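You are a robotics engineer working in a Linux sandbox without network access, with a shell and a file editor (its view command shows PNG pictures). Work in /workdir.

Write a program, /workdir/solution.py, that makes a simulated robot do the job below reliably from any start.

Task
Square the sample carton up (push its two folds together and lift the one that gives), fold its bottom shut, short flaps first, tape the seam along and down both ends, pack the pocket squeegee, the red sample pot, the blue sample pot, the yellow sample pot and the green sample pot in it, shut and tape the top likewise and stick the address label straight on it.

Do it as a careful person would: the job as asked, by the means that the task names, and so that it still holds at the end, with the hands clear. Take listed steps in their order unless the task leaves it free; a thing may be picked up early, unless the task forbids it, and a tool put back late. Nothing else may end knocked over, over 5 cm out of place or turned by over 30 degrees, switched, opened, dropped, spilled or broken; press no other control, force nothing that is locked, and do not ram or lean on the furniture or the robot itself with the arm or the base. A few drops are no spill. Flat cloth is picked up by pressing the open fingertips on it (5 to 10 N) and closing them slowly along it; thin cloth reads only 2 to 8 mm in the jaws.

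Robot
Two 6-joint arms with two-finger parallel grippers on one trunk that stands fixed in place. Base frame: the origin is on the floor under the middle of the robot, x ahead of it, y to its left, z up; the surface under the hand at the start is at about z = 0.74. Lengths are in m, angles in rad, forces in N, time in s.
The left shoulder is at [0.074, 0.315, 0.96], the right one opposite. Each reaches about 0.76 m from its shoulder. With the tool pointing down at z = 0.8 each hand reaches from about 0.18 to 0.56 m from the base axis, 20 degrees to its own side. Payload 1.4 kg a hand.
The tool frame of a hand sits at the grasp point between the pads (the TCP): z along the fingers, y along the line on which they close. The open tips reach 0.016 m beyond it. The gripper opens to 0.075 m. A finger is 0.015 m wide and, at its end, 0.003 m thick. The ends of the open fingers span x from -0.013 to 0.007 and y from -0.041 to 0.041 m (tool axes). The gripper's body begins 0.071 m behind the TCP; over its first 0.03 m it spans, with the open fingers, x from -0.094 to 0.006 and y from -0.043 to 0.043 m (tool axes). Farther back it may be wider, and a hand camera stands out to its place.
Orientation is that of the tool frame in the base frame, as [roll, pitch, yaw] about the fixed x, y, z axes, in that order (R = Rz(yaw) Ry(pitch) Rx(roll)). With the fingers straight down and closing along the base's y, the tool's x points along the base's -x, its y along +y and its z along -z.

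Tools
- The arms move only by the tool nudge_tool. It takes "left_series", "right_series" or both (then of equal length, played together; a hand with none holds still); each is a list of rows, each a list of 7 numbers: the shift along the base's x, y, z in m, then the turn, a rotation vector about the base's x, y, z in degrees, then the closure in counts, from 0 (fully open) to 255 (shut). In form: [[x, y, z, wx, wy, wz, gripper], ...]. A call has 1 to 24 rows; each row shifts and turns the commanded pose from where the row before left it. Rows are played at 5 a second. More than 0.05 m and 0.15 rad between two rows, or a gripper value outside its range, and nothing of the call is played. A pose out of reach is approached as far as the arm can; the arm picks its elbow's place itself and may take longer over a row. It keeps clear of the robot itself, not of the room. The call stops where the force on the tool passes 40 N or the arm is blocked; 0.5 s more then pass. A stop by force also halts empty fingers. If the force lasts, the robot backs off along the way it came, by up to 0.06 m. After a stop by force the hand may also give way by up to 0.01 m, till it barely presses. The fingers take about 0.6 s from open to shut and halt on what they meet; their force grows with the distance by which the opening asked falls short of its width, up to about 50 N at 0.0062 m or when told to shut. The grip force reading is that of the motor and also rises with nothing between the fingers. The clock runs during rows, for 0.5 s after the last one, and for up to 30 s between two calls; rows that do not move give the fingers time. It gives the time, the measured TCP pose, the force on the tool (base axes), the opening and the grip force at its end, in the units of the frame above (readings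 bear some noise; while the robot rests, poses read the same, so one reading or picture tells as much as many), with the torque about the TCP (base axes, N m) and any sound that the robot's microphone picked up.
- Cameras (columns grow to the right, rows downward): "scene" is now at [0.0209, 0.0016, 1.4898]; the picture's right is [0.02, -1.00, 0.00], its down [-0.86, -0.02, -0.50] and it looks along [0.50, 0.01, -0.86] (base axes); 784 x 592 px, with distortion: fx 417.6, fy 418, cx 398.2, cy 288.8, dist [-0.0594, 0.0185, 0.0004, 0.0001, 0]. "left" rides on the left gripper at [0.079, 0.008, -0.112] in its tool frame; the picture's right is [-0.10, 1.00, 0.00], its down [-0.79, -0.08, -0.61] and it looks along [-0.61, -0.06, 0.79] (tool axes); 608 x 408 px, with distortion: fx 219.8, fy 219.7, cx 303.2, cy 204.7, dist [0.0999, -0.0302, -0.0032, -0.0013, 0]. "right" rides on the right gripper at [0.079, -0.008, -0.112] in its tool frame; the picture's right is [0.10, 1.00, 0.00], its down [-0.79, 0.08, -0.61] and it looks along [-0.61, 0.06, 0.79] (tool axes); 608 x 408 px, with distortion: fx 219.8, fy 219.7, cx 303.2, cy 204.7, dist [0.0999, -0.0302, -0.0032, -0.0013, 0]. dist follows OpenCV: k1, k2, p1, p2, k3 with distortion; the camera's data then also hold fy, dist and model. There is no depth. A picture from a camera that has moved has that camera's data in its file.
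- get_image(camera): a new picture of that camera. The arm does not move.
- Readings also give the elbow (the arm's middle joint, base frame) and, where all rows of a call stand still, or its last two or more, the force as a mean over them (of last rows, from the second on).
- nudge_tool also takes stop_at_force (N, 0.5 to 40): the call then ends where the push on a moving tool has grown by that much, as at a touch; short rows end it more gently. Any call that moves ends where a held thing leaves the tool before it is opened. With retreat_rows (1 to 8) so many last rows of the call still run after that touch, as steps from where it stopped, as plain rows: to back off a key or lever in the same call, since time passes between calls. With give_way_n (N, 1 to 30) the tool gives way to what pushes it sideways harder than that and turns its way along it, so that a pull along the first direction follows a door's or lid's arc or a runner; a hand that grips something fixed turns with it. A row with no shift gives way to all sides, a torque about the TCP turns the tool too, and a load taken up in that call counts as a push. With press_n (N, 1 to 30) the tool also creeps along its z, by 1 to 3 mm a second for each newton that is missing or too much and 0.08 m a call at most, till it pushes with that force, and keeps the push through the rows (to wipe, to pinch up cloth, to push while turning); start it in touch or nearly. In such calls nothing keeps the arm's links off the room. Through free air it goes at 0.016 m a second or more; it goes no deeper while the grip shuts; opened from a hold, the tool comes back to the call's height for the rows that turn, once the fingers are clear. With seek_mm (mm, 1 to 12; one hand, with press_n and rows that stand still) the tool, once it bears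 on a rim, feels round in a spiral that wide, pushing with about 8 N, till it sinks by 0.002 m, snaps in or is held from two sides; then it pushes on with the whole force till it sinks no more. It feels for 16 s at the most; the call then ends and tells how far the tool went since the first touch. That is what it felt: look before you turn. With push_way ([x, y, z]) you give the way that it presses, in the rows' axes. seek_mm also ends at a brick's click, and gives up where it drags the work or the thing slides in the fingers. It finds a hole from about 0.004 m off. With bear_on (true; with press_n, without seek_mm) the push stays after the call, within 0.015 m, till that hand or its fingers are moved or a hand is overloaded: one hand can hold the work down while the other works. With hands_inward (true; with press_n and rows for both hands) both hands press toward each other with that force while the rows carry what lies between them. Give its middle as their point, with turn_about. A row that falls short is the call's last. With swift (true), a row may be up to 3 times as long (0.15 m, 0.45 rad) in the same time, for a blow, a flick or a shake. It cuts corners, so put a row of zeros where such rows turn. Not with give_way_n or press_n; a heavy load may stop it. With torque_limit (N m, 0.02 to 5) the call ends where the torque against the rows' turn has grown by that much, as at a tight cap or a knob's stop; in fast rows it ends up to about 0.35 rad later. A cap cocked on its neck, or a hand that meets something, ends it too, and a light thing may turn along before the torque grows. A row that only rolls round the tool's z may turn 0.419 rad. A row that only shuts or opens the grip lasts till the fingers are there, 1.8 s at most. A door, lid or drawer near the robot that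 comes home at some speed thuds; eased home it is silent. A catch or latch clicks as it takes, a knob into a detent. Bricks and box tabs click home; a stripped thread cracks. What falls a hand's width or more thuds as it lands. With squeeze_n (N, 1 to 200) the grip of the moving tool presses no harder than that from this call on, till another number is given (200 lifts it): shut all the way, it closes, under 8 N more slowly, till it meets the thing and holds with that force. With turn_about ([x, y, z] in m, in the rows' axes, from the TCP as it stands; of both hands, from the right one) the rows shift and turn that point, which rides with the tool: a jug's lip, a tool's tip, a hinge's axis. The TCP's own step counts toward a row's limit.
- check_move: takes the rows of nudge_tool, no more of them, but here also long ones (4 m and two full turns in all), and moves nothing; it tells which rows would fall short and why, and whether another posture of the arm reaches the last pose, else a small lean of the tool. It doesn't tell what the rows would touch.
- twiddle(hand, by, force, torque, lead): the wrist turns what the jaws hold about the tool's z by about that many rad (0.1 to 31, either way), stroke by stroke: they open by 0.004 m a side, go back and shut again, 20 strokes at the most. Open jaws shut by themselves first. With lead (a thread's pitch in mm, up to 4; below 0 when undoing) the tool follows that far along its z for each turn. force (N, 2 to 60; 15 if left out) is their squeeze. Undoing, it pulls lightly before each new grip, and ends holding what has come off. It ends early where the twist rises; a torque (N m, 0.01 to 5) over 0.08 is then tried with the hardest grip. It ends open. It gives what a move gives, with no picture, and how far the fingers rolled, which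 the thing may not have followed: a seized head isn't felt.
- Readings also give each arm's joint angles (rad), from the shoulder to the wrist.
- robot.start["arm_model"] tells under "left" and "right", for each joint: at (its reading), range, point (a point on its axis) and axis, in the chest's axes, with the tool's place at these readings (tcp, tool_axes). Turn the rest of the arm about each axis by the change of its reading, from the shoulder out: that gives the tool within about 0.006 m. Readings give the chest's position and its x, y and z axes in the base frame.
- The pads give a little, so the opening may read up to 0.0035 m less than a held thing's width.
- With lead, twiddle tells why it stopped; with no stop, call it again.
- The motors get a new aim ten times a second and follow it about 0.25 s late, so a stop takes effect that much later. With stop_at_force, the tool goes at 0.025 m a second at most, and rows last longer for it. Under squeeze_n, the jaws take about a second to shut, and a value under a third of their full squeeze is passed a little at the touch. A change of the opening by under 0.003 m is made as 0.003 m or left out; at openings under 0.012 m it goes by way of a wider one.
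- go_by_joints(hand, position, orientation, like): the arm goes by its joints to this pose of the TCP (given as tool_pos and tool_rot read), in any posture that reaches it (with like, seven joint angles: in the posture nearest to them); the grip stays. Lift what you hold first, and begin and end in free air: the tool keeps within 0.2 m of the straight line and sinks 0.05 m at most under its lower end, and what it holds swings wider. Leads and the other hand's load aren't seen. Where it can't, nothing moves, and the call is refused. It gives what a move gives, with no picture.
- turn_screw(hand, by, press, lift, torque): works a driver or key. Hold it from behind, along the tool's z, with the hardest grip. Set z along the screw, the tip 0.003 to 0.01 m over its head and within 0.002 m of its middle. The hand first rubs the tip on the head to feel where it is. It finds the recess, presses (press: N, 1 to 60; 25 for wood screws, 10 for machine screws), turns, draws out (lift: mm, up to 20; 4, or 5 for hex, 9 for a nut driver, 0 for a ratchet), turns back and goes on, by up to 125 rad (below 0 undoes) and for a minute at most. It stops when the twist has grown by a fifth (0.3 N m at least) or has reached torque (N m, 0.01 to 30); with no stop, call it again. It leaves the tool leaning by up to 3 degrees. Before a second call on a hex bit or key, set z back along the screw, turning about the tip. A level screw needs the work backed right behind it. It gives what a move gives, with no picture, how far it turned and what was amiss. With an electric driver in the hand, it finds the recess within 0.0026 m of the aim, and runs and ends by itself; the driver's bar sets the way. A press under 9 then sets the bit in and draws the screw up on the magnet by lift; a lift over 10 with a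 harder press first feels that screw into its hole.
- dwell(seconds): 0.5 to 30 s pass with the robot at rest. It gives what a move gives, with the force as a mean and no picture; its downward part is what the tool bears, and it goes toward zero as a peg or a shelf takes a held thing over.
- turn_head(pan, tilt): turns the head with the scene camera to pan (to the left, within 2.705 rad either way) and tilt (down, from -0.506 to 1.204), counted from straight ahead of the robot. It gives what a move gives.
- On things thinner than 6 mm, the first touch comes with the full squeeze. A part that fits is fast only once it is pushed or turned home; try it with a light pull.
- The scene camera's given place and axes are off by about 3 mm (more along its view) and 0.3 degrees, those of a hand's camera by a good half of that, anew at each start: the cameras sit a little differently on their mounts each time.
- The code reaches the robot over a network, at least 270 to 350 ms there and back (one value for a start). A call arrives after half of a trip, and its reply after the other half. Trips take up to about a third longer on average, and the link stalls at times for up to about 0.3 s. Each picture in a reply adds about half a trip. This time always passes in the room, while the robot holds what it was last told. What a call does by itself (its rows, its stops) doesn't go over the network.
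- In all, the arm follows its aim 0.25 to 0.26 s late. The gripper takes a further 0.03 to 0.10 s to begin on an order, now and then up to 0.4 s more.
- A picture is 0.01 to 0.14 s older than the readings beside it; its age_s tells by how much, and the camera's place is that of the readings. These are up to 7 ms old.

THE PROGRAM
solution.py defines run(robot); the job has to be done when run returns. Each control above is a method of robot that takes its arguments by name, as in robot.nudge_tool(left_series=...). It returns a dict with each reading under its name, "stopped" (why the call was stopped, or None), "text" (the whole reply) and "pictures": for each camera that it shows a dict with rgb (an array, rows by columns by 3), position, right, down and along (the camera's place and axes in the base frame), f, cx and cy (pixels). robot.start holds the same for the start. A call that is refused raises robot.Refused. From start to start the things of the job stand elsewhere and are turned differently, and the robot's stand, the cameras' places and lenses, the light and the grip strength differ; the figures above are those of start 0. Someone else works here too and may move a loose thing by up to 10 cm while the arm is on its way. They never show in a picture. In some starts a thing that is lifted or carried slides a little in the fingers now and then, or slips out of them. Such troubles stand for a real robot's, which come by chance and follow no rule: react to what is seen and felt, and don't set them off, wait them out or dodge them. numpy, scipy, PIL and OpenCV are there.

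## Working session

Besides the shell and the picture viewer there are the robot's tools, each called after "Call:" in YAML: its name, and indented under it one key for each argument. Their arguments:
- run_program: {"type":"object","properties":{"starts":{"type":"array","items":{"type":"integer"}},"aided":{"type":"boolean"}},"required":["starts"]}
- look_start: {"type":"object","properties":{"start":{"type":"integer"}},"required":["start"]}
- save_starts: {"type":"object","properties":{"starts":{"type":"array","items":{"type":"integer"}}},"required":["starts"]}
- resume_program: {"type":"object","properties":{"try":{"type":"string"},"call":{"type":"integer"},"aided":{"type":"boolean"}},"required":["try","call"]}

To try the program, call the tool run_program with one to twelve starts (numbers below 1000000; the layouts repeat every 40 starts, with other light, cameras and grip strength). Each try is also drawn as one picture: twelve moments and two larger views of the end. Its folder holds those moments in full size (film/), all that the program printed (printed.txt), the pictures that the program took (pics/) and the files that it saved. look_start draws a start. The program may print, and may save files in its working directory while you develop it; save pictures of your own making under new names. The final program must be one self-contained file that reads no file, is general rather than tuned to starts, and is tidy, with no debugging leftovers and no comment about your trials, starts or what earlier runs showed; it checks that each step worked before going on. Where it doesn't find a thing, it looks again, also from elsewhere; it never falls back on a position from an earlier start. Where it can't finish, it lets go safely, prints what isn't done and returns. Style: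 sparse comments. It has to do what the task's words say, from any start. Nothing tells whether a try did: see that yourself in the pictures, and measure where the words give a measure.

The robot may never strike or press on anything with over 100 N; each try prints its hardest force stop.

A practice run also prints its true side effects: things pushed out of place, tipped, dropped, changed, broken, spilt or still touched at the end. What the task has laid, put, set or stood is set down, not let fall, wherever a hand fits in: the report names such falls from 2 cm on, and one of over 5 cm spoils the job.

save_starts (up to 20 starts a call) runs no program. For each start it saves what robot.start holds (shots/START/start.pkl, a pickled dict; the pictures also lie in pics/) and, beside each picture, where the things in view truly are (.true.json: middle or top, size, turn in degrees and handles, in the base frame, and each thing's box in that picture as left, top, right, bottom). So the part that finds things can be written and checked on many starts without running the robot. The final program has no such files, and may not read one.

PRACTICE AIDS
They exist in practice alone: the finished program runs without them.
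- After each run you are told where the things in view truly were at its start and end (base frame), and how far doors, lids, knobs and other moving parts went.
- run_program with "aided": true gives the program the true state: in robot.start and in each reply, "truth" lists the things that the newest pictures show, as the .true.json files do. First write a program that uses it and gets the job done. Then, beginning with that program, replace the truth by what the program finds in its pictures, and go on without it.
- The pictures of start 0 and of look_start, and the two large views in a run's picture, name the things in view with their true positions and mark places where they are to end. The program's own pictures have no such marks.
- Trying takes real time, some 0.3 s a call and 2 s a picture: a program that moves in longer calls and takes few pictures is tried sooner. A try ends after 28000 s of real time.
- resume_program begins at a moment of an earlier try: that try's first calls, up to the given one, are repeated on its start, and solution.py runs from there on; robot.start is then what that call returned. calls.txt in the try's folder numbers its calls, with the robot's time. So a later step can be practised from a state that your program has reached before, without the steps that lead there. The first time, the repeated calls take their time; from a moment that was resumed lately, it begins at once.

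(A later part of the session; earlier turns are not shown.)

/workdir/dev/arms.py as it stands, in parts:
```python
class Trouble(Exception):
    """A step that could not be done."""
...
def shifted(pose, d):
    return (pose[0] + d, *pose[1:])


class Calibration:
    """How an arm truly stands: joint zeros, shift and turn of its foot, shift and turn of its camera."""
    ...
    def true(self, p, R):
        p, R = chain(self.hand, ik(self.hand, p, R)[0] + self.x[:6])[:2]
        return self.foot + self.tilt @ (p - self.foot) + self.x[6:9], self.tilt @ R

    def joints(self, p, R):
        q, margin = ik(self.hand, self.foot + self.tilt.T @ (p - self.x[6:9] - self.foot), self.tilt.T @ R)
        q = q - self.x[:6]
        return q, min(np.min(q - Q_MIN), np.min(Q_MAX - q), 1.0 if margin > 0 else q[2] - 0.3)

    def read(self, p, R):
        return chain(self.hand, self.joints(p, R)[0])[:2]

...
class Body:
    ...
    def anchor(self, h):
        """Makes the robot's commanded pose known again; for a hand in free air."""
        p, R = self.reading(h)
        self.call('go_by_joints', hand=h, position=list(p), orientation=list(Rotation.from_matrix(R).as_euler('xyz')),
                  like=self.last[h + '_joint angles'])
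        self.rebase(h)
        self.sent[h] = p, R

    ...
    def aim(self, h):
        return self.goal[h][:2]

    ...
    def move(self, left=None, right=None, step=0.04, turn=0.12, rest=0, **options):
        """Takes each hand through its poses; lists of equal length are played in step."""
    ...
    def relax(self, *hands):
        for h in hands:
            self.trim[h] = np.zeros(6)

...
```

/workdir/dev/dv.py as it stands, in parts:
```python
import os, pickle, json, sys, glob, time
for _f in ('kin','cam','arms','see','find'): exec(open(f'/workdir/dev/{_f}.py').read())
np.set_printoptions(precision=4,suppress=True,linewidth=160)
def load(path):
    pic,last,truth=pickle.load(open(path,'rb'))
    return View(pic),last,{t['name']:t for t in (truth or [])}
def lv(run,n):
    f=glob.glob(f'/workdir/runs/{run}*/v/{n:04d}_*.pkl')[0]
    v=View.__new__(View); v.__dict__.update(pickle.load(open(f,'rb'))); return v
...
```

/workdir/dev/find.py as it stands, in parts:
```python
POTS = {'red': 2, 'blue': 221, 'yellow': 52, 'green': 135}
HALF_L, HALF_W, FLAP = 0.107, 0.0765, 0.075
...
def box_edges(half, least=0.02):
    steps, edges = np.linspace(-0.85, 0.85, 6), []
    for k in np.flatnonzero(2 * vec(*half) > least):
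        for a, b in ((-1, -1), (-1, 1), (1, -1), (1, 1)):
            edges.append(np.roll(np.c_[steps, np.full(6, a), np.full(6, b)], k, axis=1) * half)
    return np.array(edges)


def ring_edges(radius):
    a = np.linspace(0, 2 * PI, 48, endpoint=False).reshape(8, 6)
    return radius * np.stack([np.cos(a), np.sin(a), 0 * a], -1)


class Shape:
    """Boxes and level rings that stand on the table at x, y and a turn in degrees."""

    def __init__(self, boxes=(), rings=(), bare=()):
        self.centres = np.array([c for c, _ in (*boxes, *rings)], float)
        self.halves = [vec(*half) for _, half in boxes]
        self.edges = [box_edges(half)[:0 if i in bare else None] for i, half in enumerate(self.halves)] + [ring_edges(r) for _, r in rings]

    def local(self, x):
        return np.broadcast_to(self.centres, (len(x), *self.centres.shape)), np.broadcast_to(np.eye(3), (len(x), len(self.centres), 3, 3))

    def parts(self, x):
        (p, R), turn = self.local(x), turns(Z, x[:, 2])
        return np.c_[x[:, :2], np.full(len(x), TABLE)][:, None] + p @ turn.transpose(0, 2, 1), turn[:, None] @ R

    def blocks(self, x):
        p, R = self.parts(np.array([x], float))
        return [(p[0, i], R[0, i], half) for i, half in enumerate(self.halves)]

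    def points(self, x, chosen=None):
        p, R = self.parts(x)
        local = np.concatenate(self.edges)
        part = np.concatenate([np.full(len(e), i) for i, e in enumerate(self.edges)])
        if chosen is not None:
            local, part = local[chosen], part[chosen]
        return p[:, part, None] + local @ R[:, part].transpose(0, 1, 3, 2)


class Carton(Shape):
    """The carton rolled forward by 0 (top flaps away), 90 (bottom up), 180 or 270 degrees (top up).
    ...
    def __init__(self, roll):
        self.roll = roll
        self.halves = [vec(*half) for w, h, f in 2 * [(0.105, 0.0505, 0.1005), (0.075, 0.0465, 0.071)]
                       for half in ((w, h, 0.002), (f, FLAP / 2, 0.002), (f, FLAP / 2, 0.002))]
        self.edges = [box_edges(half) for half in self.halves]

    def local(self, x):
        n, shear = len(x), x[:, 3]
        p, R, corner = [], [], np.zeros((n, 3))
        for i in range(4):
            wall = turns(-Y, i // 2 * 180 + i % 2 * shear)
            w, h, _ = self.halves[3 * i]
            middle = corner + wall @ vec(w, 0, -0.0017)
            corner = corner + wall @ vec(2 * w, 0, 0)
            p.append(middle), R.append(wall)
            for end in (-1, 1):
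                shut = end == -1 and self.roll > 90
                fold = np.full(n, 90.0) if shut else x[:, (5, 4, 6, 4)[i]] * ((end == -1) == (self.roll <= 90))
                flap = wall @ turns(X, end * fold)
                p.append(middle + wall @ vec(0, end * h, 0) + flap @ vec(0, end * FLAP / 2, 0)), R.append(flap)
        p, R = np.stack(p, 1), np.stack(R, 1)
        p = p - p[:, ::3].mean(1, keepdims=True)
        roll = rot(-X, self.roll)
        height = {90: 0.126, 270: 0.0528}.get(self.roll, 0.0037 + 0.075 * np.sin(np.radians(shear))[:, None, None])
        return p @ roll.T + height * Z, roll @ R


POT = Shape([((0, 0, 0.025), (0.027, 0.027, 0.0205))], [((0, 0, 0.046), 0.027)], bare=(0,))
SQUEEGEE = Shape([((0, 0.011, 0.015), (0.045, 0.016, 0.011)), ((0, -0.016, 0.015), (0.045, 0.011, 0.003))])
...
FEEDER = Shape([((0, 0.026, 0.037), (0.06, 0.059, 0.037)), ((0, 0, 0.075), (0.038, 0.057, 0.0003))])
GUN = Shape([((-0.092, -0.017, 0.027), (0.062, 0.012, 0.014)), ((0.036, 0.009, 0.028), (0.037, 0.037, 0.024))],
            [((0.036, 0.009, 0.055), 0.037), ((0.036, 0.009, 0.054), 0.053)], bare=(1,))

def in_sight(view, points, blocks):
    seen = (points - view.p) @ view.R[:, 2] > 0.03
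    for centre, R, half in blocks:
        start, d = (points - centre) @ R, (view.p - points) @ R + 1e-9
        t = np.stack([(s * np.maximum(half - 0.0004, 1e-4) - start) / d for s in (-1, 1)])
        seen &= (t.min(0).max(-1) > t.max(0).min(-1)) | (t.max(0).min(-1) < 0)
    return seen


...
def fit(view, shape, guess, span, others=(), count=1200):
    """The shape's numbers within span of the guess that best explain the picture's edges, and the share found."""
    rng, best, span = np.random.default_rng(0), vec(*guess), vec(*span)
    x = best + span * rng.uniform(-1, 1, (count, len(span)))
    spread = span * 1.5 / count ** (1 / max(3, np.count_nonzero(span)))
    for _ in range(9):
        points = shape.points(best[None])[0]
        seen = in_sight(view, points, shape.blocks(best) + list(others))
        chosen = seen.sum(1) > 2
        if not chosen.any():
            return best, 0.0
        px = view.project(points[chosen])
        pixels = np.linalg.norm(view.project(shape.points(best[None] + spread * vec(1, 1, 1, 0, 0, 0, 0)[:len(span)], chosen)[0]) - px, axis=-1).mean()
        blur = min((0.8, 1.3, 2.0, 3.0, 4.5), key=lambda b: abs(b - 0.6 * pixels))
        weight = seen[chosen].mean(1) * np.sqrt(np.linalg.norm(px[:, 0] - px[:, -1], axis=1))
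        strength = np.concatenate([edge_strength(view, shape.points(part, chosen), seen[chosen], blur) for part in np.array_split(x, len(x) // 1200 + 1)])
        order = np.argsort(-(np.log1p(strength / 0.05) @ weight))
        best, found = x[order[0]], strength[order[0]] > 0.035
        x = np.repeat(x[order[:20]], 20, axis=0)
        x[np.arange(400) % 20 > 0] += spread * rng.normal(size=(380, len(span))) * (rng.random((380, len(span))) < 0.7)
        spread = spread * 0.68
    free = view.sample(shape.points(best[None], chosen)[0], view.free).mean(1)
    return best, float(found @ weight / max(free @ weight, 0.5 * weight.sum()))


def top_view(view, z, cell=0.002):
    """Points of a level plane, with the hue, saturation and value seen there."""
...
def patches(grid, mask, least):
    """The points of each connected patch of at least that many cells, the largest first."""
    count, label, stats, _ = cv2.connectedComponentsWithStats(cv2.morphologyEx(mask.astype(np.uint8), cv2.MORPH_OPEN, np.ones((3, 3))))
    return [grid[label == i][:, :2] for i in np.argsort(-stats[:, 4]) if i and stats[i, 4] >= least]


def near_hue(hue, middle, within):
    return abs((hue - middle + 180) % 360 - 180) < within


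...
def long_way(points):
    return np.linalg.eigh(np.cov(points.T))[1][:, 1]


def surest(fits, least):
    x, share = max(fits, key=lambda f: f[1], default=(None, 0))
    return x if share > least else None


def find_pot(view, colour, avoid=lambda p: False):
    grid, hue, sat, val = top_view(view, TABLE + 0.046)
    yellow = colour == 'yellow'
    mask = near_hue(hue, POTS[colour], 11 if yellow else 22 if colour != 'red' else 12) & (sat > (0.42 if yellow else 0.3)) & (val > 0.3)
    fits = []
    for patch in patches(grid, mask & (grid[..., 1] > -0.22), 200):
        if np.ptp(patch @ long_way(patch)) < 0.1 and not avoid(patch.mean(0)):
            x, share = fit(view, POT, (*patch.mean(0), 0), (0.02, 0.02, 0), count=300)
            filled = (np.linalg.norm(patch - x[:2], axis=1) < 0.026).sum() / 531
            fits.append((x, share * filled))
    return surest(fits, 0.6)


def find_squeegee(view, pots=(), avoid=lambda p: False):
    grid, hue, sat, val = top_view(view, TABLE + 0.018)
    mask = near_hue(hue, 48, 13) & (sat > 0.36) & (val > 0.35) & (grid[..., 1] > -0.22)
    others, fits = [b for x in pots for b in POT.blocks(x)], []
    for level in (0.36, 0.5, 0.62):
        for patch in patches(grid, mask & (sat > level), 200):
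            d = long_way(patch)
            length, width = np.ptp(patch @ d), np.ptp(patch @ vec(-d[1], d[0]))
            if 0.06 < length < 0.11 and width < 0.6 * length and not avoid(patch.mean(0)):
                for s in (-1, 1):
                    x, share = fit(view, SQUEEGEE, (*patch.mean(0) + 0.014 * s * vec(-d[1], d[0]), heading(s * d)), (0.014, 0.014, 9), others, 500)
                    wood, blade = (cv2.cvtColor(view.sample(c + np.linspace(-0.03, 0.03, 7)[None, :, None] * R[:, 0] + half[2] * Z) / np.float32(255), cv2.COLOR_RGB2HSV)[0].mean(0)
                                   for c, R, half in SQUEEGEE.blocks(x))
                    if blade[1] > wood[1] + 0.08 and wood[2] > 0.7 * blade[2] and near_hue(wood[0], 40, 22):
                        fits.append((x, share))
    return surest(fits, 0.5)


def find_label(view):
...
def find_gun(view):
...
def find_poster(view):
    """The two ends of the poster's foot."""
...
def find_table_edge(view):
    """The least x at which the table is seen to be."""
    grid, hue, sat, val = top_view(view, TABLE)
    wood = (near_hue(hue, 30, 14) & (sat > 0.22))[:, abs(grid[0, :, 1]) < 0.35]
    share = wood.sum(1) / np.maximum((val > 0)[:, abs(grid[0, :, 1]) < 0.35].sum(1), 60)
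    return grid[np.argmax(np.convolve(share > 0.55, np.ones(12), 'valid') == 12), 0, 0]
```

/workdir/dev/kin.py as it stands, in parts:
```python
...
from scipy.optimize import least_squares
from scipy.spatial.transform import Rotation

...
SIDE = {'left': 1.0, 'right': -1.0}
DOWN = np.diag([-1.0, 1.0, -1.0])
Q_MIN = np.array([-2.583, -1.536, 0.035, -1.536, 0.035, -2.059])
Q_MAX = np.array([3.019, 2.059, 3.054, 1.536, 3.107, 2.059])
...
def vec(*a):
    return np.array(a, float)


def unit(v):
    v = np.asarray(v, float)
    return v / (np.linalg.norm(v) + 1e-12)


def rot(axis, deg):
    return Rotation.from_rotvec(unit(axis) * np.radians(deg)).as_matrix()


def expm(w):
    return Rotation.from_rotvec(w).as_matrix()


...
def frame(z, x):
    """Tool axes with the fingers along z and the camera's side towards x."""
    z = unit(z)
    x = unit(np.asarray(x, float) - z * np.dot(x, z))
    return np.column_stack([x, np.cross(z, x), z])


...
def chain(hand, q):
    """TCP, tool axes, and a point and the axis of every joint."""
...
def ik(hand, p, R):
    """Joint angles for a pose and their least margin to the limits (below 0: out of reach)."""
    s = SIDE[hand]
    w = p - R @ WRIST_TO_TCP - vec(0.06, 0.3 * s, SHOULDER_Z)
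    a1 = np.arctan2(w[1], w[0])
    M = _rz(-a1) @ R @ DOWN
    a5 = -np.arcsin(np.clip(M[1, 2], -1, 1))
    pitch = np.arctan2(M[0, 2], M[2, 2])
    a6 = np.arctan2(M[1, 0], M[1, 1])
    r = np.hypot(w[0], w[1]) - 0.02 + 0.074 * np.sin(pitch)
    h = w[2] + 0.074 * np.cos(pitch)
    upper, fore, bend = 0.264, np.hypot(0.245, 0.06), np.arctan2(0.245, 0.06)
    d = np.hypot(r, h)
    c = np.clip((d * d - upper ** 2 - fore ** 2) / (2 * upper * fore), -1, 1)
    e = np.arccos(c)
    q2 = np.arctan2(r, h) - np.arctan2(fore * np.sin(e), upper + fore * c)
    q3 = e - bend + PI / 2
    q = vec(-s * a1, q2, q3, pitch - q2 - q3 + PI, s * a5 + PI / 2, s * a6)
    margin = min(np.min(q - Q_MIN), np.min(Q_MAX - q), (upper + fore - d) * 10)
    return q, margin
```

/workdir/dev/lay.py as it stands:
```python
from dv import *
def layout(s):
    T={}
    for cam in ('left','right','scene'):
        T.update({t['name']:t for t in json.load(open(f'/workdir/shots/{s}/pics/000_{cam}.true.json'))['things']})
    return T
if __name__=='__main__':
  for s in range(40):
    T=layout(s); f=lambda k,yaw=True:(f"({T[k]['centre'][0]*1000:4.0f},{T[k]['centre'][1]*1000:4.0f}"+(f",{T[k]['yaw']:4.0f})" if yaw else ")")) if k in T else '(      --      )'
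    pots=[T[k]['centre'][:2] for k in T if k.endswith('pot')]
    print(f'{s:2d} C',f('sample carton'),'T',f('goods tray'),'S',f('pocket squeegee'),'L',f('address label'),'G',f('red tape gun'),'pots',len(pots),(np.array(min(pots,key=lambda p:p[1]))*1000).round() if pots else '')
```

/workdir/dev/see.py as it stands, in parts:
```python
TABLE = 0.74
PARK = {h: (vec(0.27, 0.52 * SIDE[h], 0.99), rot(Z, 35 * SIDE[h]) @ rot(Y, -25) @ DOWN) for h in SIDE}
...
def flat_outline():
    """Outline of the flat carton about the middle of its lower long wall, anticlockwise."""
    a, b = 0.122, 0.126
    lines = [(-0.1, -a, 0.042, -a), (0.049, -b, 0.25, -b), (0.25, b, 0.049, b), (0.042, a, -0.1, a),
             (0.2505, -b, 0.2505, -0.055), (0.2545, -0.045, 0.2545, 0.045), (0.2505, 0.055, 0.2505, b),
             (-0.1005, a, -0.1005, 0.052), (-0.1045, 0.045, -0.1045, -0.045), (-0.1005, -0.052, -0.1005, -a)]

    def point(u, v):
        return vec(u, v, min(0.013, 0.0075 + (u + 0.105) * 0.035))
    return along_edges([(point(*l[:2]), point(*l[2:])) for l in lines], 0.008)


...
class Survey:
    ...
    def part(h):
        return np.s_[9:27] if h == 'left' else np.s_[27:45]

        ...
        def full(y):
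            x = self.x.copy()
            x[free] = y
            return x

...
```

View /workdir/pics/b.png

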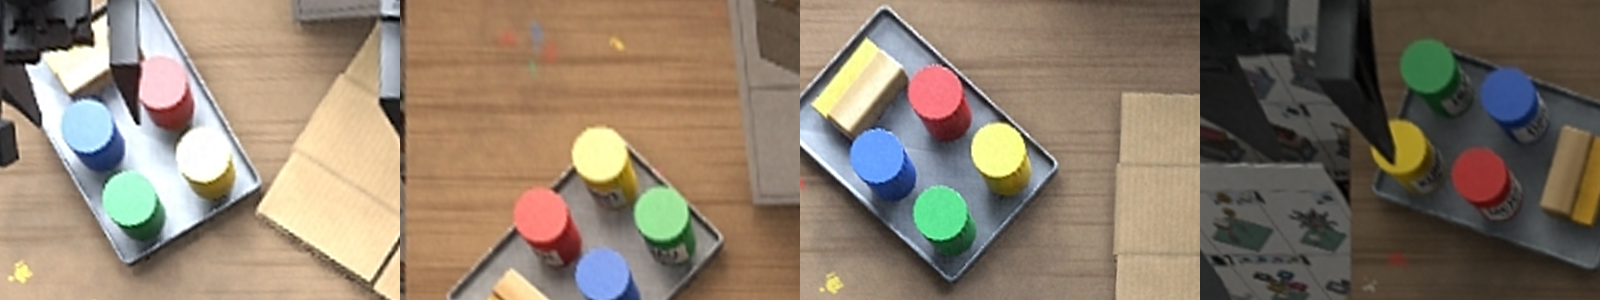

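```bash
cd /workdir/dev; cat e23.py; cat e22.py; grep -n "heard" -r ../runs/040_start16/log.txt | head -3; python3 - <<'E'
from dv import *
fs=sorted(glob.glob('/workdir/runs/041*/v/*scene.pkl'))
v=lv('041',284); v.p,v.R=v.given
print(find_poster(v),find_table_edge(v),v.truth.get('leaflet'), find_gun(v), find_label(v))
d=pickle.load(open('/workdir/shots/16/start.pkl','rb')); print([k for k in d])
raw=pickle.load(open('/workdir/runs/040_start16/raw.pkl','rb')); print([k for k in raw[-1][3] if not k.startswith(('left','right'))])
from lay import layout
for s in range(40):
    T=layout(s)
    if 'red tape gun' in T and 'label feeder' in T:
        g=T['red tape gun']; o=vec(*g['centre']); f=T['label feeder']
        out=[]
        for roll in (0,-10,10):
          for yaw in range(-20,70,2):
            G=rot(Z,yaw); m=ik('right',o+G@vec(-.055,-.017,-.006),G@rot(X,roll)@rot(Y,-15)@DOWN@rot(Z,180))[1]
            if m>.12: out.append(yaw); break
        print(s,g['centre'][:2],g['yaw'],'need',out,'feeder',(np.array(f['centre'][:2])-o[:2]).round(3),f['yaw'])
E
```

```text
def run(robot):
    b, m = restore(robot, '030_start16', 'short')
    fix_frame(b)
    carry(b, vec(*m['rim'][:2], 0.87), m['u'], vec(0.425, -0.09, 0.87), rot(Z, -52) @ X)
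    b.look(); angles(b)
    rim, u = standing(b); log(rim, u)
    keep(b, 'turned', rim=rim, u=u)
    fold_long(b, rim, u)
    keep(b, 'long')
    take_gun(b, vec(0.407, -0.555, 0.769), 7)
    b.look(); angles(b)
    rim, u = standing(b); log(rim, u)
    hold_down(b, rim, u, -0.04)
    rim, u = standing(b); log(rim, u)
    swing(b, right=rolling(rim + 0.18 * u + 0.07 * Z, upright_gun(u, 5)))
    keep(b, 'held', rim=rim, u=u)
    lay_tape(b, rim, u)
    keep(b, 'taped', rim=rim, u=u)


def run(robot):
    b, m = restore(robot, '034_start16', 'cut')
    b.move(right=shifted(b.aim('right'), 0.06 * Z))
    for q in np.array([[0.73, 0.21, 1.77, -0.36, 1.84, 1.51], [0.41, -0.09, 1.52, -0.39, 1.15, -0.28], [0.89, -0.01, 1.33, -0.27, 1.14, 0.95], [0.42, -0.15, 1.49, 0.36, 1.83, -0.16], [-0.52, -0.06, 1.37, 0.17, 1.23, 0.28], [-0.4, 0.17, 1.3, 1.11, 1.36, 1.71], [-0.09, 0.3, 1.02, 0.49, 2.35, -0.77], [-0.5, -0.03, 1.73, 0.3, 2.05, 0.38], [-0.65, -0.08, 1.88, 0.63, 0.97, 1.63], [-0.45, 0.31, 1.19, 0.89, 1.17, -1.32], [-0.63, -0.09, 1.25, 0.57, 1.47, 1.65], [-0.51, 0.13, 1.12, 0.68, 1.14, -0.85], [-0.24, -0.18, 1.96, 0.77, 1.73, -1.68], [0.62, -0.23, 1.12, 1.33, 1.98, -0.58], [-0.49, 0.16, 1.44, 1.17, 1.41, -1.5], [-0.39, -0.01, 1.64, 0.54, 1.51, 0.15], [-0.38, 0.27, 1.5, 0.71, 1.13, -1.44], [-0.06, 0.12, 2.27, -0.09, 1.74, -1.66], [-0.28, 0.17, 1.69, -0.12, 1.17, -0.29], [-0.67, -0.1, 1.4, 0.56, 1.32, 1.38], [0.57, 0.51, 1.55, -0.35, 0.99, 0.9], [-0.42, -0.21, 1.1, -0.28, 0.85, 1.2], [0.13, -0.15, 1.68, 0.58, 1.54, -1.06], [0.52, -0.11, 1.26, 0.11, 1.74, 1.21], [-0.49, 0.28, 1.47, 0.58, 1.73, 0.5], [-0.01, 0.03, 1.45, 1.39, 2.33, -1.5], [-0.21, 0.12, 1.25, 1.33, 2.07, -0.14], [-0.63, -0.17, 1.67, 0.05, 1.19, 0.87], [0.0, -0.24, 1.32, -0.01, 1.26, -1.35], [0.05, 0.53, 1.44, 1.27, 2.16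, -0.7], [0.56, -0.23, 1.29, 1.09, 1.75, 0.04], [0.5, 0.13, 1.98, -0.32, 2.32, -1.05], [0.29, 0.23, 1.08, 0.27, 2.17, -0.71], [-0.18, 0.43, 1.33, 0.6, 2.01, -0.77], [-0.26, -0.24, 1.81, 0.73, 2.4, 0.36], [-0.63, -0.02, 1.72, 0.36, 1.05, -0.71]]):
        swing(b, right=b.cal['right'].true(*chain('right', q)[:2]))
        b.look('right')
2:  #222 nudge_tool ['heard: rip']
4:  #223 nudge_tool ['heard: rip']
6:  #224 nudge_tool ['heard: rip']
None 0.2120000000000001 None [ 0.3987 -0.5552 16.2246] [  0.477   -0.4001 -91.3809]
['stopped', 'text', 'time_s', 'left_tool_pos', 'left_tool_rot', 'left_force', 'left_moment', 'left_gripper_width', 'left_finger_force', 'left_joint angles', 'left_elbow', 'right_tool_pos', 'right_tool_rot', 'right_force', 'right_moment', 'right_gripper_width', 'right_finger_force', 'right_joint angles', 'right_elbow', 'chest position', 'chest axes', 'head pan, tilt', 'pictures', 'arm_model']
['stopped', 'time_s', 'chest position', 'chest axes', 'head pan, tilt']
1 [0.402, -0.464] 22.0 need [24, 24, 22] feeder [0.158 0.164] -90.0
2 [0.373, -0.499] 6.0 need [16, 18, 14] feeder [0.099 0.159] -94.0
14 [0.478, -0.638] 7.0 need [16, 18, 16] feeder [0.132 0.16 ] -74.0
18 [0.486, -0.556] 6.0 need [24, 24, 22] feeder [0.119 0.174] -92.0
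21 [0.459, -0.652] -11.0 need [14, 14, 14] feeder [0.097 0.17 ] -81.0
24 [0.376, -0.551] 13.0 need [12, 12, 10] feeder [0.143 0.172] -86.0
31 [0.399, -0.507] -1.0 need [18, 20, 18] feeder [0.113 0.167] -97.0
38 [0.4, -0.43] 10.0 need [28, 28, 26] feeder [0.16 0.13] -90.0
```

```bash
cd /workdir/dev; python3 - <<'E'
s=open('find.py').read()
a=s.index('class Shape:'); b=s.index('    def local(self, x):')
s=s[:a]+'''class Shape:
    """Boxes, upright drums and level rings that stand on the table at x, y and a turn in degrees."""

    def __init__(self, boxes=(), drums=(), rings=()):
        self.centres = np.array([part[0] for part in (*boxes, *drums, *rings)], float)
        self.solids = [(vec(*half), 0.0) for _, half in boxes] + [(vec(r, r, h), r) for _, r, h in drums]
        self.edges = [box_edges(half) for _, half in boxes] + [np.zeros((0, 6, 3))] * len(drums) + [ring_edges(r) for _, r in rings]

'''+s[b:]
s=s.replace("return [(p[0, i], R[0, i], half) for i, half in enumerate(self.halves)]","return [(p[0, i], R[0, i], *solid) for i, solid in enumerate(self.solids)]")
s=s.replace('''        self.halves = [vec(*half) for w, h, f in 2 * [(0.105, 0.0505, 0.1005), (0.075, 0.0465, 0.071)]
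                       for half in ((w, h, 0.002), (f, FLAP / 2, 0.002), (f, FLAP / 2, 0.002))]
        self.edges = [box_edges(half) for half in self.halves]''','''        self.solids = [(vec(*half), 0.0) for w, h, f in 2 * [(0.105, 0.0505, 0.1005), (0.075, 0.0465, 0.071)]
                       for half in ((w, h, 0.002), (f, FLAP / 2, 0.002), (f, FLAP / 2, 0.002))]
        self.edges = [box_edges(half) for half, _ in self.solids]''')
s=s.replace("w, h, _ = self.halves[3 * i]","w, h, _ = self.solids[3 * i][0]")
s=s.replace("POT = Shape([((0, 0, 0.025), (0.027, 0.027, 0.0205))], [((0, 0, 0.046), 0.027)], bare=(0,))","POT = Shape(drums=[((0, 0, 0.025), 0.027, 0.0208)], rings=[((0, 0, 0.046), 0.027)])")
s=s.replace('''GUN = Shape([((-0.092, -0.017, 0.027), (0.062, 0.012, 0.014)), ((0.036, 0.009, 0.028), (0.037, 0.037, 0.024))],
            [((0.036, 0.009, 0.055), 0.037), ((0.036, 0.009, 0.054), 0.053)], bare=(1,))''','''GUN = Shape([((-0.092, -0.017, 0.027), (0.062, 0.012, 0.014))], [((0.036, 0.009, 0.027), 0.053, 0.0265), ((0.128, -0.04, 0.027), 0.026, 0.0265)],
            [((0.036, 0.009, 0.055), 0.037), ((0.036, 0.009, 0.054), 0.053)])''')
s=s.replace('''    for centre, R, half in blocks:
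        start, d = (points - centre) @ R, (view.p - points) @ R + 1e-9
        t = np.stack([(s * np.maximum(half - 0.0004, 1e-4) - start) / d for s in (-1, 1)])''','''    for centre, R, half, rounding in blocks:
        start, d = (points - centre) @ R, (view.p - points) @ R + 1e-9
        t = np.stack([(s * np.maximum(half - 0.0004 - vec(0.2, 0.2, 0) * rounding, 1e-4) - start) / d for s in (-1, 1)])''')
s=s.replace("for c, R, half in SQUEEGEE.blocks(x))","for c, R, half, _ in SQUEEGEE.blocks(x))")
s=s.replace("best, found = x[order[0]], strength[order[0]] > 0.035","best, found = x[order[0]], np.tanh(strength[order[0]] / 0.05)")
a=s.index('def find_pot'); b=s.index('def find_squeegee')
s=s[:a]+'''def find_pot(view, colour, avoid=lambda p: False):
    grid, hue, sat, val = top_view(view, TABLE + 0.046)
    if colour == 'yellow':
        mask = near_hue(hue, 54, 12) & (sat > np.where(val > 0.93, 0.2, 0.42))
    else:
        mask = near_hue(hue, POTS[colour], 12 if colour == 'red' else 24) & (sat > np.where(val > 0.85, 0.13, 0.28))
    mask &= (val > 0.2) & (grid[..., 1] > -0.22)
    lid, fits = mask | (val > 0.96), []
    for patch in patches(grid, mask, 90):
        if np.ptp(patch @ long_way(patch)) < 0.11 and not avoid(patch.mean(0)):
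            x, share = fit(view, POT, (*patch.mean(0), 0), (0.034, 0.034, 0), count=600)
            away = np.linalg.norm(grid[..., :2] - x[:2], axis=-1)
            fits.append((x, share * lid[away < 0.024].mean() ** 2 * min(1.0, mask[away < 0.045].sum() / 150)))
    return surest(fits, 0.55)


'''+s[b:]
open('find.py','w').write(s)
s=open('see.py').read()
s=s.replace("""    a, b = 0.122, 0.126
""","""    a, b = 0.1228, 0.1268
""").replace("""(0.2505, -b, 0.2505, -0.055), (0.2545, -0.045, 0.2545, 0.045), (0.2505, 0.055, 0.2505, b),
             (-0.1005, a, -0.1005, 0.052), (-0.1045, 0.045, -0.1045, -0.045), (-0.1005, -0.052, -0.1005, -a)]""","""(0.2513, -b, 0.2513, -0.055), (0.2553, -0.045, 0.2553, 0.045), (0.2513, 0.055, 0.2513, b),
             (-0.1013, a, -0.1013, 0.052), (-0.1053, 0.045, -0.1053, -0.045), (-0.1013, -0.052, -0.1013, -a)]""")
open('see.py','w').write(s)
s=open('arms.py').read()
s=s.replace("""        q, margin = ik(self.hand, self.foot + self.tilt.T @ (p - self.x[6:9] - self.foot), self.tilt.T @ R)
        q = q - self.x[:6]
        return q, min(np.min(q - Q_MIN), np.min(Q_MAX - q), 1.0 if margin > 0 else q[2] - 0.3)""","""        q, margin = ik(self.hand, self.foot + self.tilt.T @ (p - self.x[6:9] - self.foot), self.tilt.T @ R)
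        q = q - self.x[:6]
        return q, min(np.min(q - Q_MIN), np.min(Q_MAX - q), q[2] - 0.32, margin)""")
open('arms.py','w').write(s)
s=open('kin.py').read()
s=s.replace("""    \"\"\"Joint angles for a pose and their least margin to the limits (below 0: out of reach).\"\"\"""","""    \"\"\"Joint angles for a pose, and a measure of the reach that is left (below 0: too far).\"\"\"""")
s=s.replace("""    margin = min(np.min(q - Q_MIN), np.min(Q_MAX - q), (upper + fore - d) * 10)
    return q, margin""","""    return q, (upper + fore - d) * 10 + 0.1""")
s=s.replace("""def rot(axis, deg):
    return Rotation.from_rotvec(unit(axis) * np.radians(deg)).as_matrix()


def expm(w):
    return Rotation.from_rotvec(w).as_matrix()
""","""def cross(a, b):
    return vec(a[1] * b[2] - a[2] * b[1], a[2] * b[0] - a[0] * b[2], a[0] * b[1] - a[1] * b[0])


def expm(w):
    return cv2.Rodrigues(np.array(w, float))[0]


def rot(axis, deg):
    return expm(unit(axis) * np.radians(deg))
""").replace("return np.column_stack([x, np.cross(z, x), z])","return np.column_stack([x, cross(z, x), z])")
open('kin.py','w').write(s)
E
cat > room.py <<'E'


def beads(a, b, radius, count):
    return np.c_[np.linspace(a, b, count), np.full(count, radius)]


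def finger_beads():
    z = np.linspace(0.0145, -0.068, 9)
    thick = np.interp(z, (-0.05, -0.012, 0.016), (0.022, 0.006, 0.003))
    back = np.interp(z, (-0.068, -0.038, -0.009, 0.016), (-0.075, -0.056, -0.033, -0.013))
    return np.concatenate([beads((0.007 - t / 2, t / 2, z), (x + t / 2, t / 2, z), t / 2, 4) for z, t, x in zip(z, thick, back)])


FINGER = finger_beads()
PALM = np.concatenate([beads((-0.009, y, -0.086), (-0.079, y, -0.086), 0.016, 4) for y in (-0.028, 0, 0.028)] + [
    beads((-0.044, 0, -0.115), (-0.044, 0, -0.166), 0.032, 3), beads((-0.01, 0, -0.135), (0.07, 0, -0.122), 0.007, 6), [(0.083, 0, -0.117, 0.019)]])
LINKS = np.array([(0, t, 1 - t, 0) for t in (0, 0.5)] + [(1 - t, t, 0, 0) for t in np.linspace(0, 0.9, 8)] + [(0, 0, 1 - t, t) for t in (0.5, 1)])
NOTHING = np.zeros((0, 4))


def carried(balls, p, R):
    return np.c_[p + balls[:, :3] @ R.T, balls[:, 3]]


def arm_beads(h, pose, width=0.0, load=NOTHING):
    """Balls (x, y, z, radius) that cover the load and the fingers, and those that cover the rest of the arm."""
    finger = FINGER + vec(0, width / 2, 0, 0)
    _, _, P, axes = chain(h, ik(h, *pose[:2])[0])
    links = np.c_[LINKS @ (P[2], P[3], P[4], P[4] + 0.075 * SIDE[h] * axes[4]), np.full(len(LINKS), 0.04)]
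    return carried(np.r_[load, finger, finger * vec(1, -1, 1, 1)], *pose[:2]), np.r_[carried(PALM, *pose[:2]), links]


class Blocks:
    """Boxes (middle, axes, half sizes, rounding about their z) to keep clear of."""

    def __init__(self, blocks):
        self.middle, self.R, self.half, self.rounding = map(np.array, zip(*blocks))

    def clearance(self, balls):
        d, r = abs((balls[:, :3] - self.middle[:, None]) @ self.R) - self.half[:, None], self.rounding[:, None]

        def outside(a, b):
            return np.hypot(np.maximum(a, 0), np.maximum(b, 0)) + np.minimum(np.maximum(a, b), 0)
        return (outside(outside(d[..., 0] + r, d[..., 1] + r) - r, d[..., 2]) - balls[:, 3]).min()


def between(a, b):
    return (cdist(a[:, :3], b[:, :3]) - a[:, None, 3] - b[None, :, 3]).min()


def standing_at(x):
    return vec(x[0], x[1], TABLE), rot(Z, x[2])


class Room:
    """What stands where, and how the arms get about in between."""

    def __init__(self, body):
        self.body, self.things, self.edge = body, {}, 0.0
        self.held = {h: NOTHING for h in SIDE}
        self.fixed = [(vec(0.02, 0, 0.872), np.eye(3), vec(0.155, 0.43, 0.03), 0.0), (vec(0, 0, 1.2), np.eye(3), vec(0.05, 0.05, 0.32), 0.05)]

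    def add_poster(self, ends):
        u = unit(vec(*ends[1] - ends[0], 0))
        R = frame(rot(u, 15) @ Z, u)
        self.fixed.append((vec(*ends.mean(0), TABLE) + R @ vec(0, -0.02, 0.14), R, vec(max(np.linalg.norm(ends[1] - ends[0]) / 2, 0.21), 0.02, 0.145), 0.0))

    def blocks(self, skip=()):
        return self.fixed + [b for name, (shape, x) in self.things.items() if name not in skip for b in shape.blocks(x)]

    def judge(self, h, skip=(), width=0.0, load=NOTHING, more=(), apart=False):
        """A function that tells how much room, in m, a pose leaves; 0.1 rad to a joint's limit counts as 0.01 m."""
        blocks = Blocks(self.blocks(skip) + list(more))
        other = 'left' if h == 'right' else 'right'
        beside = np.concatenate(arm_beads(other, self.body.pose(other), self.body.width(other), self.held[other]))

        def room(pose):
            tips, arm = arm_beads(h, pose, width, load)
            balls = np.r_[tips, arm]
            return min(0.1 * self.body.margin(h, pose), blocks.clearance(balls), (arm[:, 2] - arm[:, 3]).min() - TABLE,
                       between(balls, beside) if apart else 1.0)
        return room

    def route(self, h, goal):
        """Poses through free air to the goal, straight in the joints or by a detour."""
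        cal, width = self.body.cal[h], max(self.body.width(h), 0.075 * (1 - self.body.grip[h] / 255))
        room = self.judge(h, width=width, load=self.held[h], apart=True, more=[(vec(0.6, 0, TABLE - 0.1), np.eye(3), vec(1, 1, 0.1), 0.0)])
        ends = self.body.aim(h), goal
        q0, q1 = (np.clip(cal.joints(*pose[:2])[0], Q_MIN + 0.07, Q_MAX - 0.07) for pose in ends)
        tight = [room(pose) for pose in ends]
        rng, detours = np.random.default_rng(0), []
        for _ in range(150):
            shares = np.sort(rng.uniform(0, 1, rng.integers(1, 3))).round(rng.integers(0, 2))
            raised = vec(0, -0.25, -0.1, 0.1, 0, 0) + vec(0.25, 0.2, 0.25, 0.35, 0.25, 0.2) * rng.normal(size=(len(shares), 6))
            detours.append([q0, *np.clip(q0 + shares[:, None] * (q1 - q0) + raised * rng.uniform(0.3, 1.5), Q_MIN + vec(0.25, 0.25, 0.6, 0.25, 0.25, 0.25), Q_MAX - 0.25), q1])
        best = -1.0, None
        for way in [[q0, q1]] + sorted(detours, key=lambda w: np.linalg.norm(np.diff(w, axis=0), axis=1).sum()):
            stations = np.concatenate([np.linspace(a, b, int(abs(b - a).max() / 0.085) + 2)[1:] for a, b in zip(way, way[1:])])
            worst = 1.0
            for q in rng.permutation(stations):
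                need = min(0.015, *(t + 0.02 * np.linalg.norm(q - e) for t, e in zip(tight, (q0, q1))))
                worst = min(worst, room(cal.true(*chain(h, q)[:2])) - need)
                if worst < best[0]:
                    break
            if worst > best[0]:
                best = worst, stations
            if worst > -0.003:
                break
        return [cal.true(*chain(h, q)[:2]) for q in best[1][:-1]] + [goal], best[0]

    def travel(self, **goals):
        """Takes the hands through free air, together if their ways stay apart."""
        self.body.relax(*goals)
        ways = {h: self.route(h, goal) for h, goal in goals.items()}
        if len(ways) == 2:
            n = max(len(way) for way, _ in ways.values())
            even = {h: way + way[-1:] * (n - len(way)) for h, (way, _) in ways.items()}
            gaps = [between(*(np.concatenate(arm_beads(h, even[h][k], self.body.width(h), self.held[h])) for h in SIDE)) for k in range(n)]
            if min(gaps) > min(0.03, gaps[0] - 0.003, gaps[-1] - 0.003) and min(spare for _, spare in ways.values()) > -0.01:
                return self.arrive(even)
            for h in sorted(ways, key=lambda h: -ways[h][1]):
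                self.travel(**{h: goals[h]})
        else:
            self.arrive({h: way for h, (way, _) in ways.items()})

    def arrive(self, ways):
        for attempt in range(3):
            if self.body.move(**ways, step=0.049, turn=0.148):
                return
            for h in ways:
                self.body.anchor(h)
            ways = {h: self.route(h, way[-1])[0] for h, way in ways.items()}
        raise Trouble('an arm is blocked')


def eased(room, pose, pivot, shift=0.0, enough=0.012, fault=lambda pose: 0.0):
    """The pose, turned about a point of the tool and shifted sideways as little as gives it enough room."""
    point = pose[0] + pose[1] @ pivot

    def bent(d):
        R = expm(0.15 * d[:3]) @ pose[1]
        return point + shift * vec(d[3], d[4], 0) - R @ pivot, R

    def cost(d):
        return -min(room(bent(d)), enough) + 0.0006 * np.linalg.norm(d) + fault(bent(d))
    rng, best = np.random.default_rng(0), np.zeros(5)
    least = cost(best)
    if least > -enough + 1e-4:
        for size in np.geomspace(0.9, 0.08, 160):
            trial = best + size * rng.normal(size=5) * vec(1, 1, 1, shift > 0, shift > 0)
            value = cost(trial)
            if value < least:
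                best, least = trial, value
    return bent(best)


def way_up(room, pose, pivot, height, step=0.028):
    """Poses that lead up from this one, bent as far as the reach and the things around ask."""
    way, count = [pose], int(np.ceil(height / step))
    for k in range(count):
        way.append(eased(room, shifted(way[-1], height / count * Z), pivot, 0.005, min(0.014, room(pose) + 0.003 * (k + 1))))
    return way
E
sed -i 's/from scipy.spatial.transform import Rotation/from scipy.spatial.distance import cdist\nfrom scipy.spatial.transform import Rotation/' kin.py
sed -i "s/('kin','cam','arms','see','find')/('kin','cam','arms','see','find','room')/" dv.py
python3 f1.py
cat > k12.py <<'E'
from dv import *
class B:
    cal={h:Calibration(h) for h in SIDE}
    def margin(s,h,p): return s.cal[h].joints(*p[:2])[1]
    def pose(s,h): return PARK[h]
    def width(s,h): return 0
PINCH=vec(-.003,0,.012)
for h,c in (('left',(.39,-.075)),('left',(.33,-.075)),('left',(.39,0.0)),('right',(.40,-.09)),('right',(.40,-.15))):
  for az in ((-105,-90,-70,-55) if h=='left' else (-110,-90,-75)):
    room=Room(B()); x=vec(*c,az,90,0,0,0); room.things['carton']=Carton(270),x
    o,C=standing_at(x); C=C@rot(Z,0 if h=='left' else 180); out=f'{h} {c} {az}'
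    t0=time.time()
    for i,(s,w,pitch,roll) in enumerate(((-.024,0,-12,0),(.074,-.036,42,14),(.074,.036,42,-14),(.018,-.036,5,14),(.018,.036,5,-14))):
        P=o+C@vec(s,w,.036 if i else .012); best=(-1,)
        for dp in (0,-10,10):
          for rr in (roll,-roll):
            R=C@rot(X,rr)@rot(Y,-pitch-dp)@DOWN
            j=room.judge(h,width=.061,more=[]); room2=lambda p:min(Blocks(bl).clearance(np.concatenate(arm_beads(h,p,.061))),0.1*room.body.margin(h,p)-0.005)
            bl=[b for k,b in enumerate(Carton(270).blocks(x)) if k%3!=1]+[b for n,(sh,y) in room.things.items() if n!='carton' for b in sh.blocks(y)]+room.fixed
            p=eased(room2,(P-R@PINCH,R),PINCH,fault=lambda p:max(0,abs(p[1][2,1])-.33)*.1)
            best=max(best,(room2(p),p),key=lambda t:t[0])
        a=Rotation.from_matrix(C.T@best[1][1]@DOWN).as_euler('ZXY',degrees=True)
        out+=f' |{best[0]*1000:3.0f} y{a[0]:3.0f} r{a[1]:3.0f} p{-a[2]:3.0f}'
        if i: room.things[str(i)]=POT,vec(*(P+C@vec(.004*(i<3),np.sign(w)*.003,0))[:2],0)
    print(out,flush=True)
E
python3 k12.py
```

```text
1 gun MISS0.9 | [ 628. -218.  529.  192.] 0.218 0.7s
32 yellow MISS0.8 | None 0.214 0.7s
pot 146 [1.2 1.4 0. ] [4.3 4.1 0. ]
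sq 34 [ 2.5  2.1 -0.4] [4.2 4.2 0.9]
tray 13 [-0.3  0.7 -0. ] [4.  4.7 0.5]
label 13 [ 1.5  1.4 -0.5] [95.9 19.8 21.6]
gun 4 [0.6 1.6 1.8] [2.2 1.7 0.7]
left (0.39, -0.075) -105 | -1 y -2 r 10 p  7 |  0 y -7 r-10 p 35 |  6 y 13 r 12 p 48 | -2 y 20 r-11 p  8 |  5 y  0 r 17 p  6
left (0.39, -0.075) -90 | -2 y 14 r 10 p 11 |  5 y -8 r-13 p 38 |  6 y 11 r 14 p 39 |  0 y -2 r-12 p  8 |  5 y  0 r 17 p  6
left (0.39, -0.075) -70 | -1 y -4 r  8 p  7 |  6 y-14 r-15 p 44 |  6 y 14 r 11 p 53 |  5 y 28 r-16 p  4 |  5 y -0 r 16 p  6
left (0.39, -0.075) -55 | -1 y  0 r -6 p  8 |  6 y-15 r-16 p 43 |  6 y 12 r 14 p 42 |  4 y 17 r-16 p  4 |  5 y -1 r 17 p  6
left (0.33, -0.075) -105 | -1 y -3 r  9 p  7 |  2 y -7 r-11 p 35 |  6 y 13 r 12 p 48 | -1 y -1 r-11 p  8 |  5 y  0 r 19 p  6
left (0.33, -0.075) -90 | -1 y -5 r 11 p  7 |  6 y-11 r-13 p 41 |  6 y 11 r 14 p 39 |  2 y 24 r-13 p  5 |  5 y  0 r 17 p  6
left (0.33, -0.075) -70 | -2 y -2 r  5 p 15 |  6 y-15 r-16 p 44 |  6 y 14 r 11 p 53 |  3 y 14 r-14 p  5 |  5 y -0 r 16 p  6
left (0.33, -0.075) -55 | -2 y -8 r -6 p 16 |  6 y-15 r-16 p 43 |  6 y 12 r 14 p 42 |  6 y 30 r-18 p  2 |  5 y  0 r 15 p  6
left (0.39, 0.0) -105 | -2 y -6 r 11 p 14 | -1 y -6 r -9 p 33 |  6 y 13 r 12 p 48 | -3 y 19 r-10 p  8 |  5 y  0 r 19 p  6
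left (0.39, 0.0) -90 | -2 y -9 r  6 p 14 |  3 y -7 r-12 p 35 |  6 y 11 r 14 p 39 | -0 y -2 r-12 p  9 |  5 y  0 r 17 p  6
left (0.39, 0.0) -70 | -2 y -2 r  5 p 15 |  6 y-12 r-15 p 40 |  6 y 14 r 12 p 51 |  4 y 26 r-14 p  5 |  5 y -0 r 16 p  6
left (0.39, 0.0) -55 | -2 y-20 r  5 p 16 |  6 y-14 r-16 p 43 |  6 y 12 r 14 p 42 |  4 y 20 r-15 p  4 |  5 y -0 r 16 p  6
right (0.4, -0.09) -110 | -1 y -4 r-11 p  9 |  6 y-14 r-17 p 41 |  6 y 10 r 13 p 39 |  5 y  0 r-18 p  6 |  1 y-18 r 13 p  6
right (0.4, -0.09) -90 | -2 y -2 r -7 p  8 |  6 y-14 r-16 p 41 | -0 y  6 r 10 p 33 |  5 y  0 r-16 p  6 | -1 y-23 r 11 p  8
right (0.4, -0.09) -75 | -2 y-16 r-15 p -4 |  6 y-14 r-16 p 41 | -4 y  1 r  9 p 30 |  5 y  1 r-17 p  6 | -4 y -0 r  8 p 10
right (0.4, -0.15) -110 | -1 y -4 r-11 p  9 |  6 y-14 r-17 p 41 |  3 y  7 r 12 p 37 |  5 y  0 r-18 p  6 |  0 y-20 r 12 p  7
right (0.4, -0.15) -90 | -4 y-18 r-14 p -3 |  6 y-14 r-16 p 41 | -2 y  4 r  9 p 32 |  5 y  0 r-16 p  6 | -2 y-22 r 11 p  9
right (0.4, -0.15) -75 |  0 y-14 r-17 p -6 |  6 y-14 r-15 p 44 | -4 y-42 r 19 p 24 |  5 y  1 r-17 p  6 | -4 y-21 r  9 p 10
```

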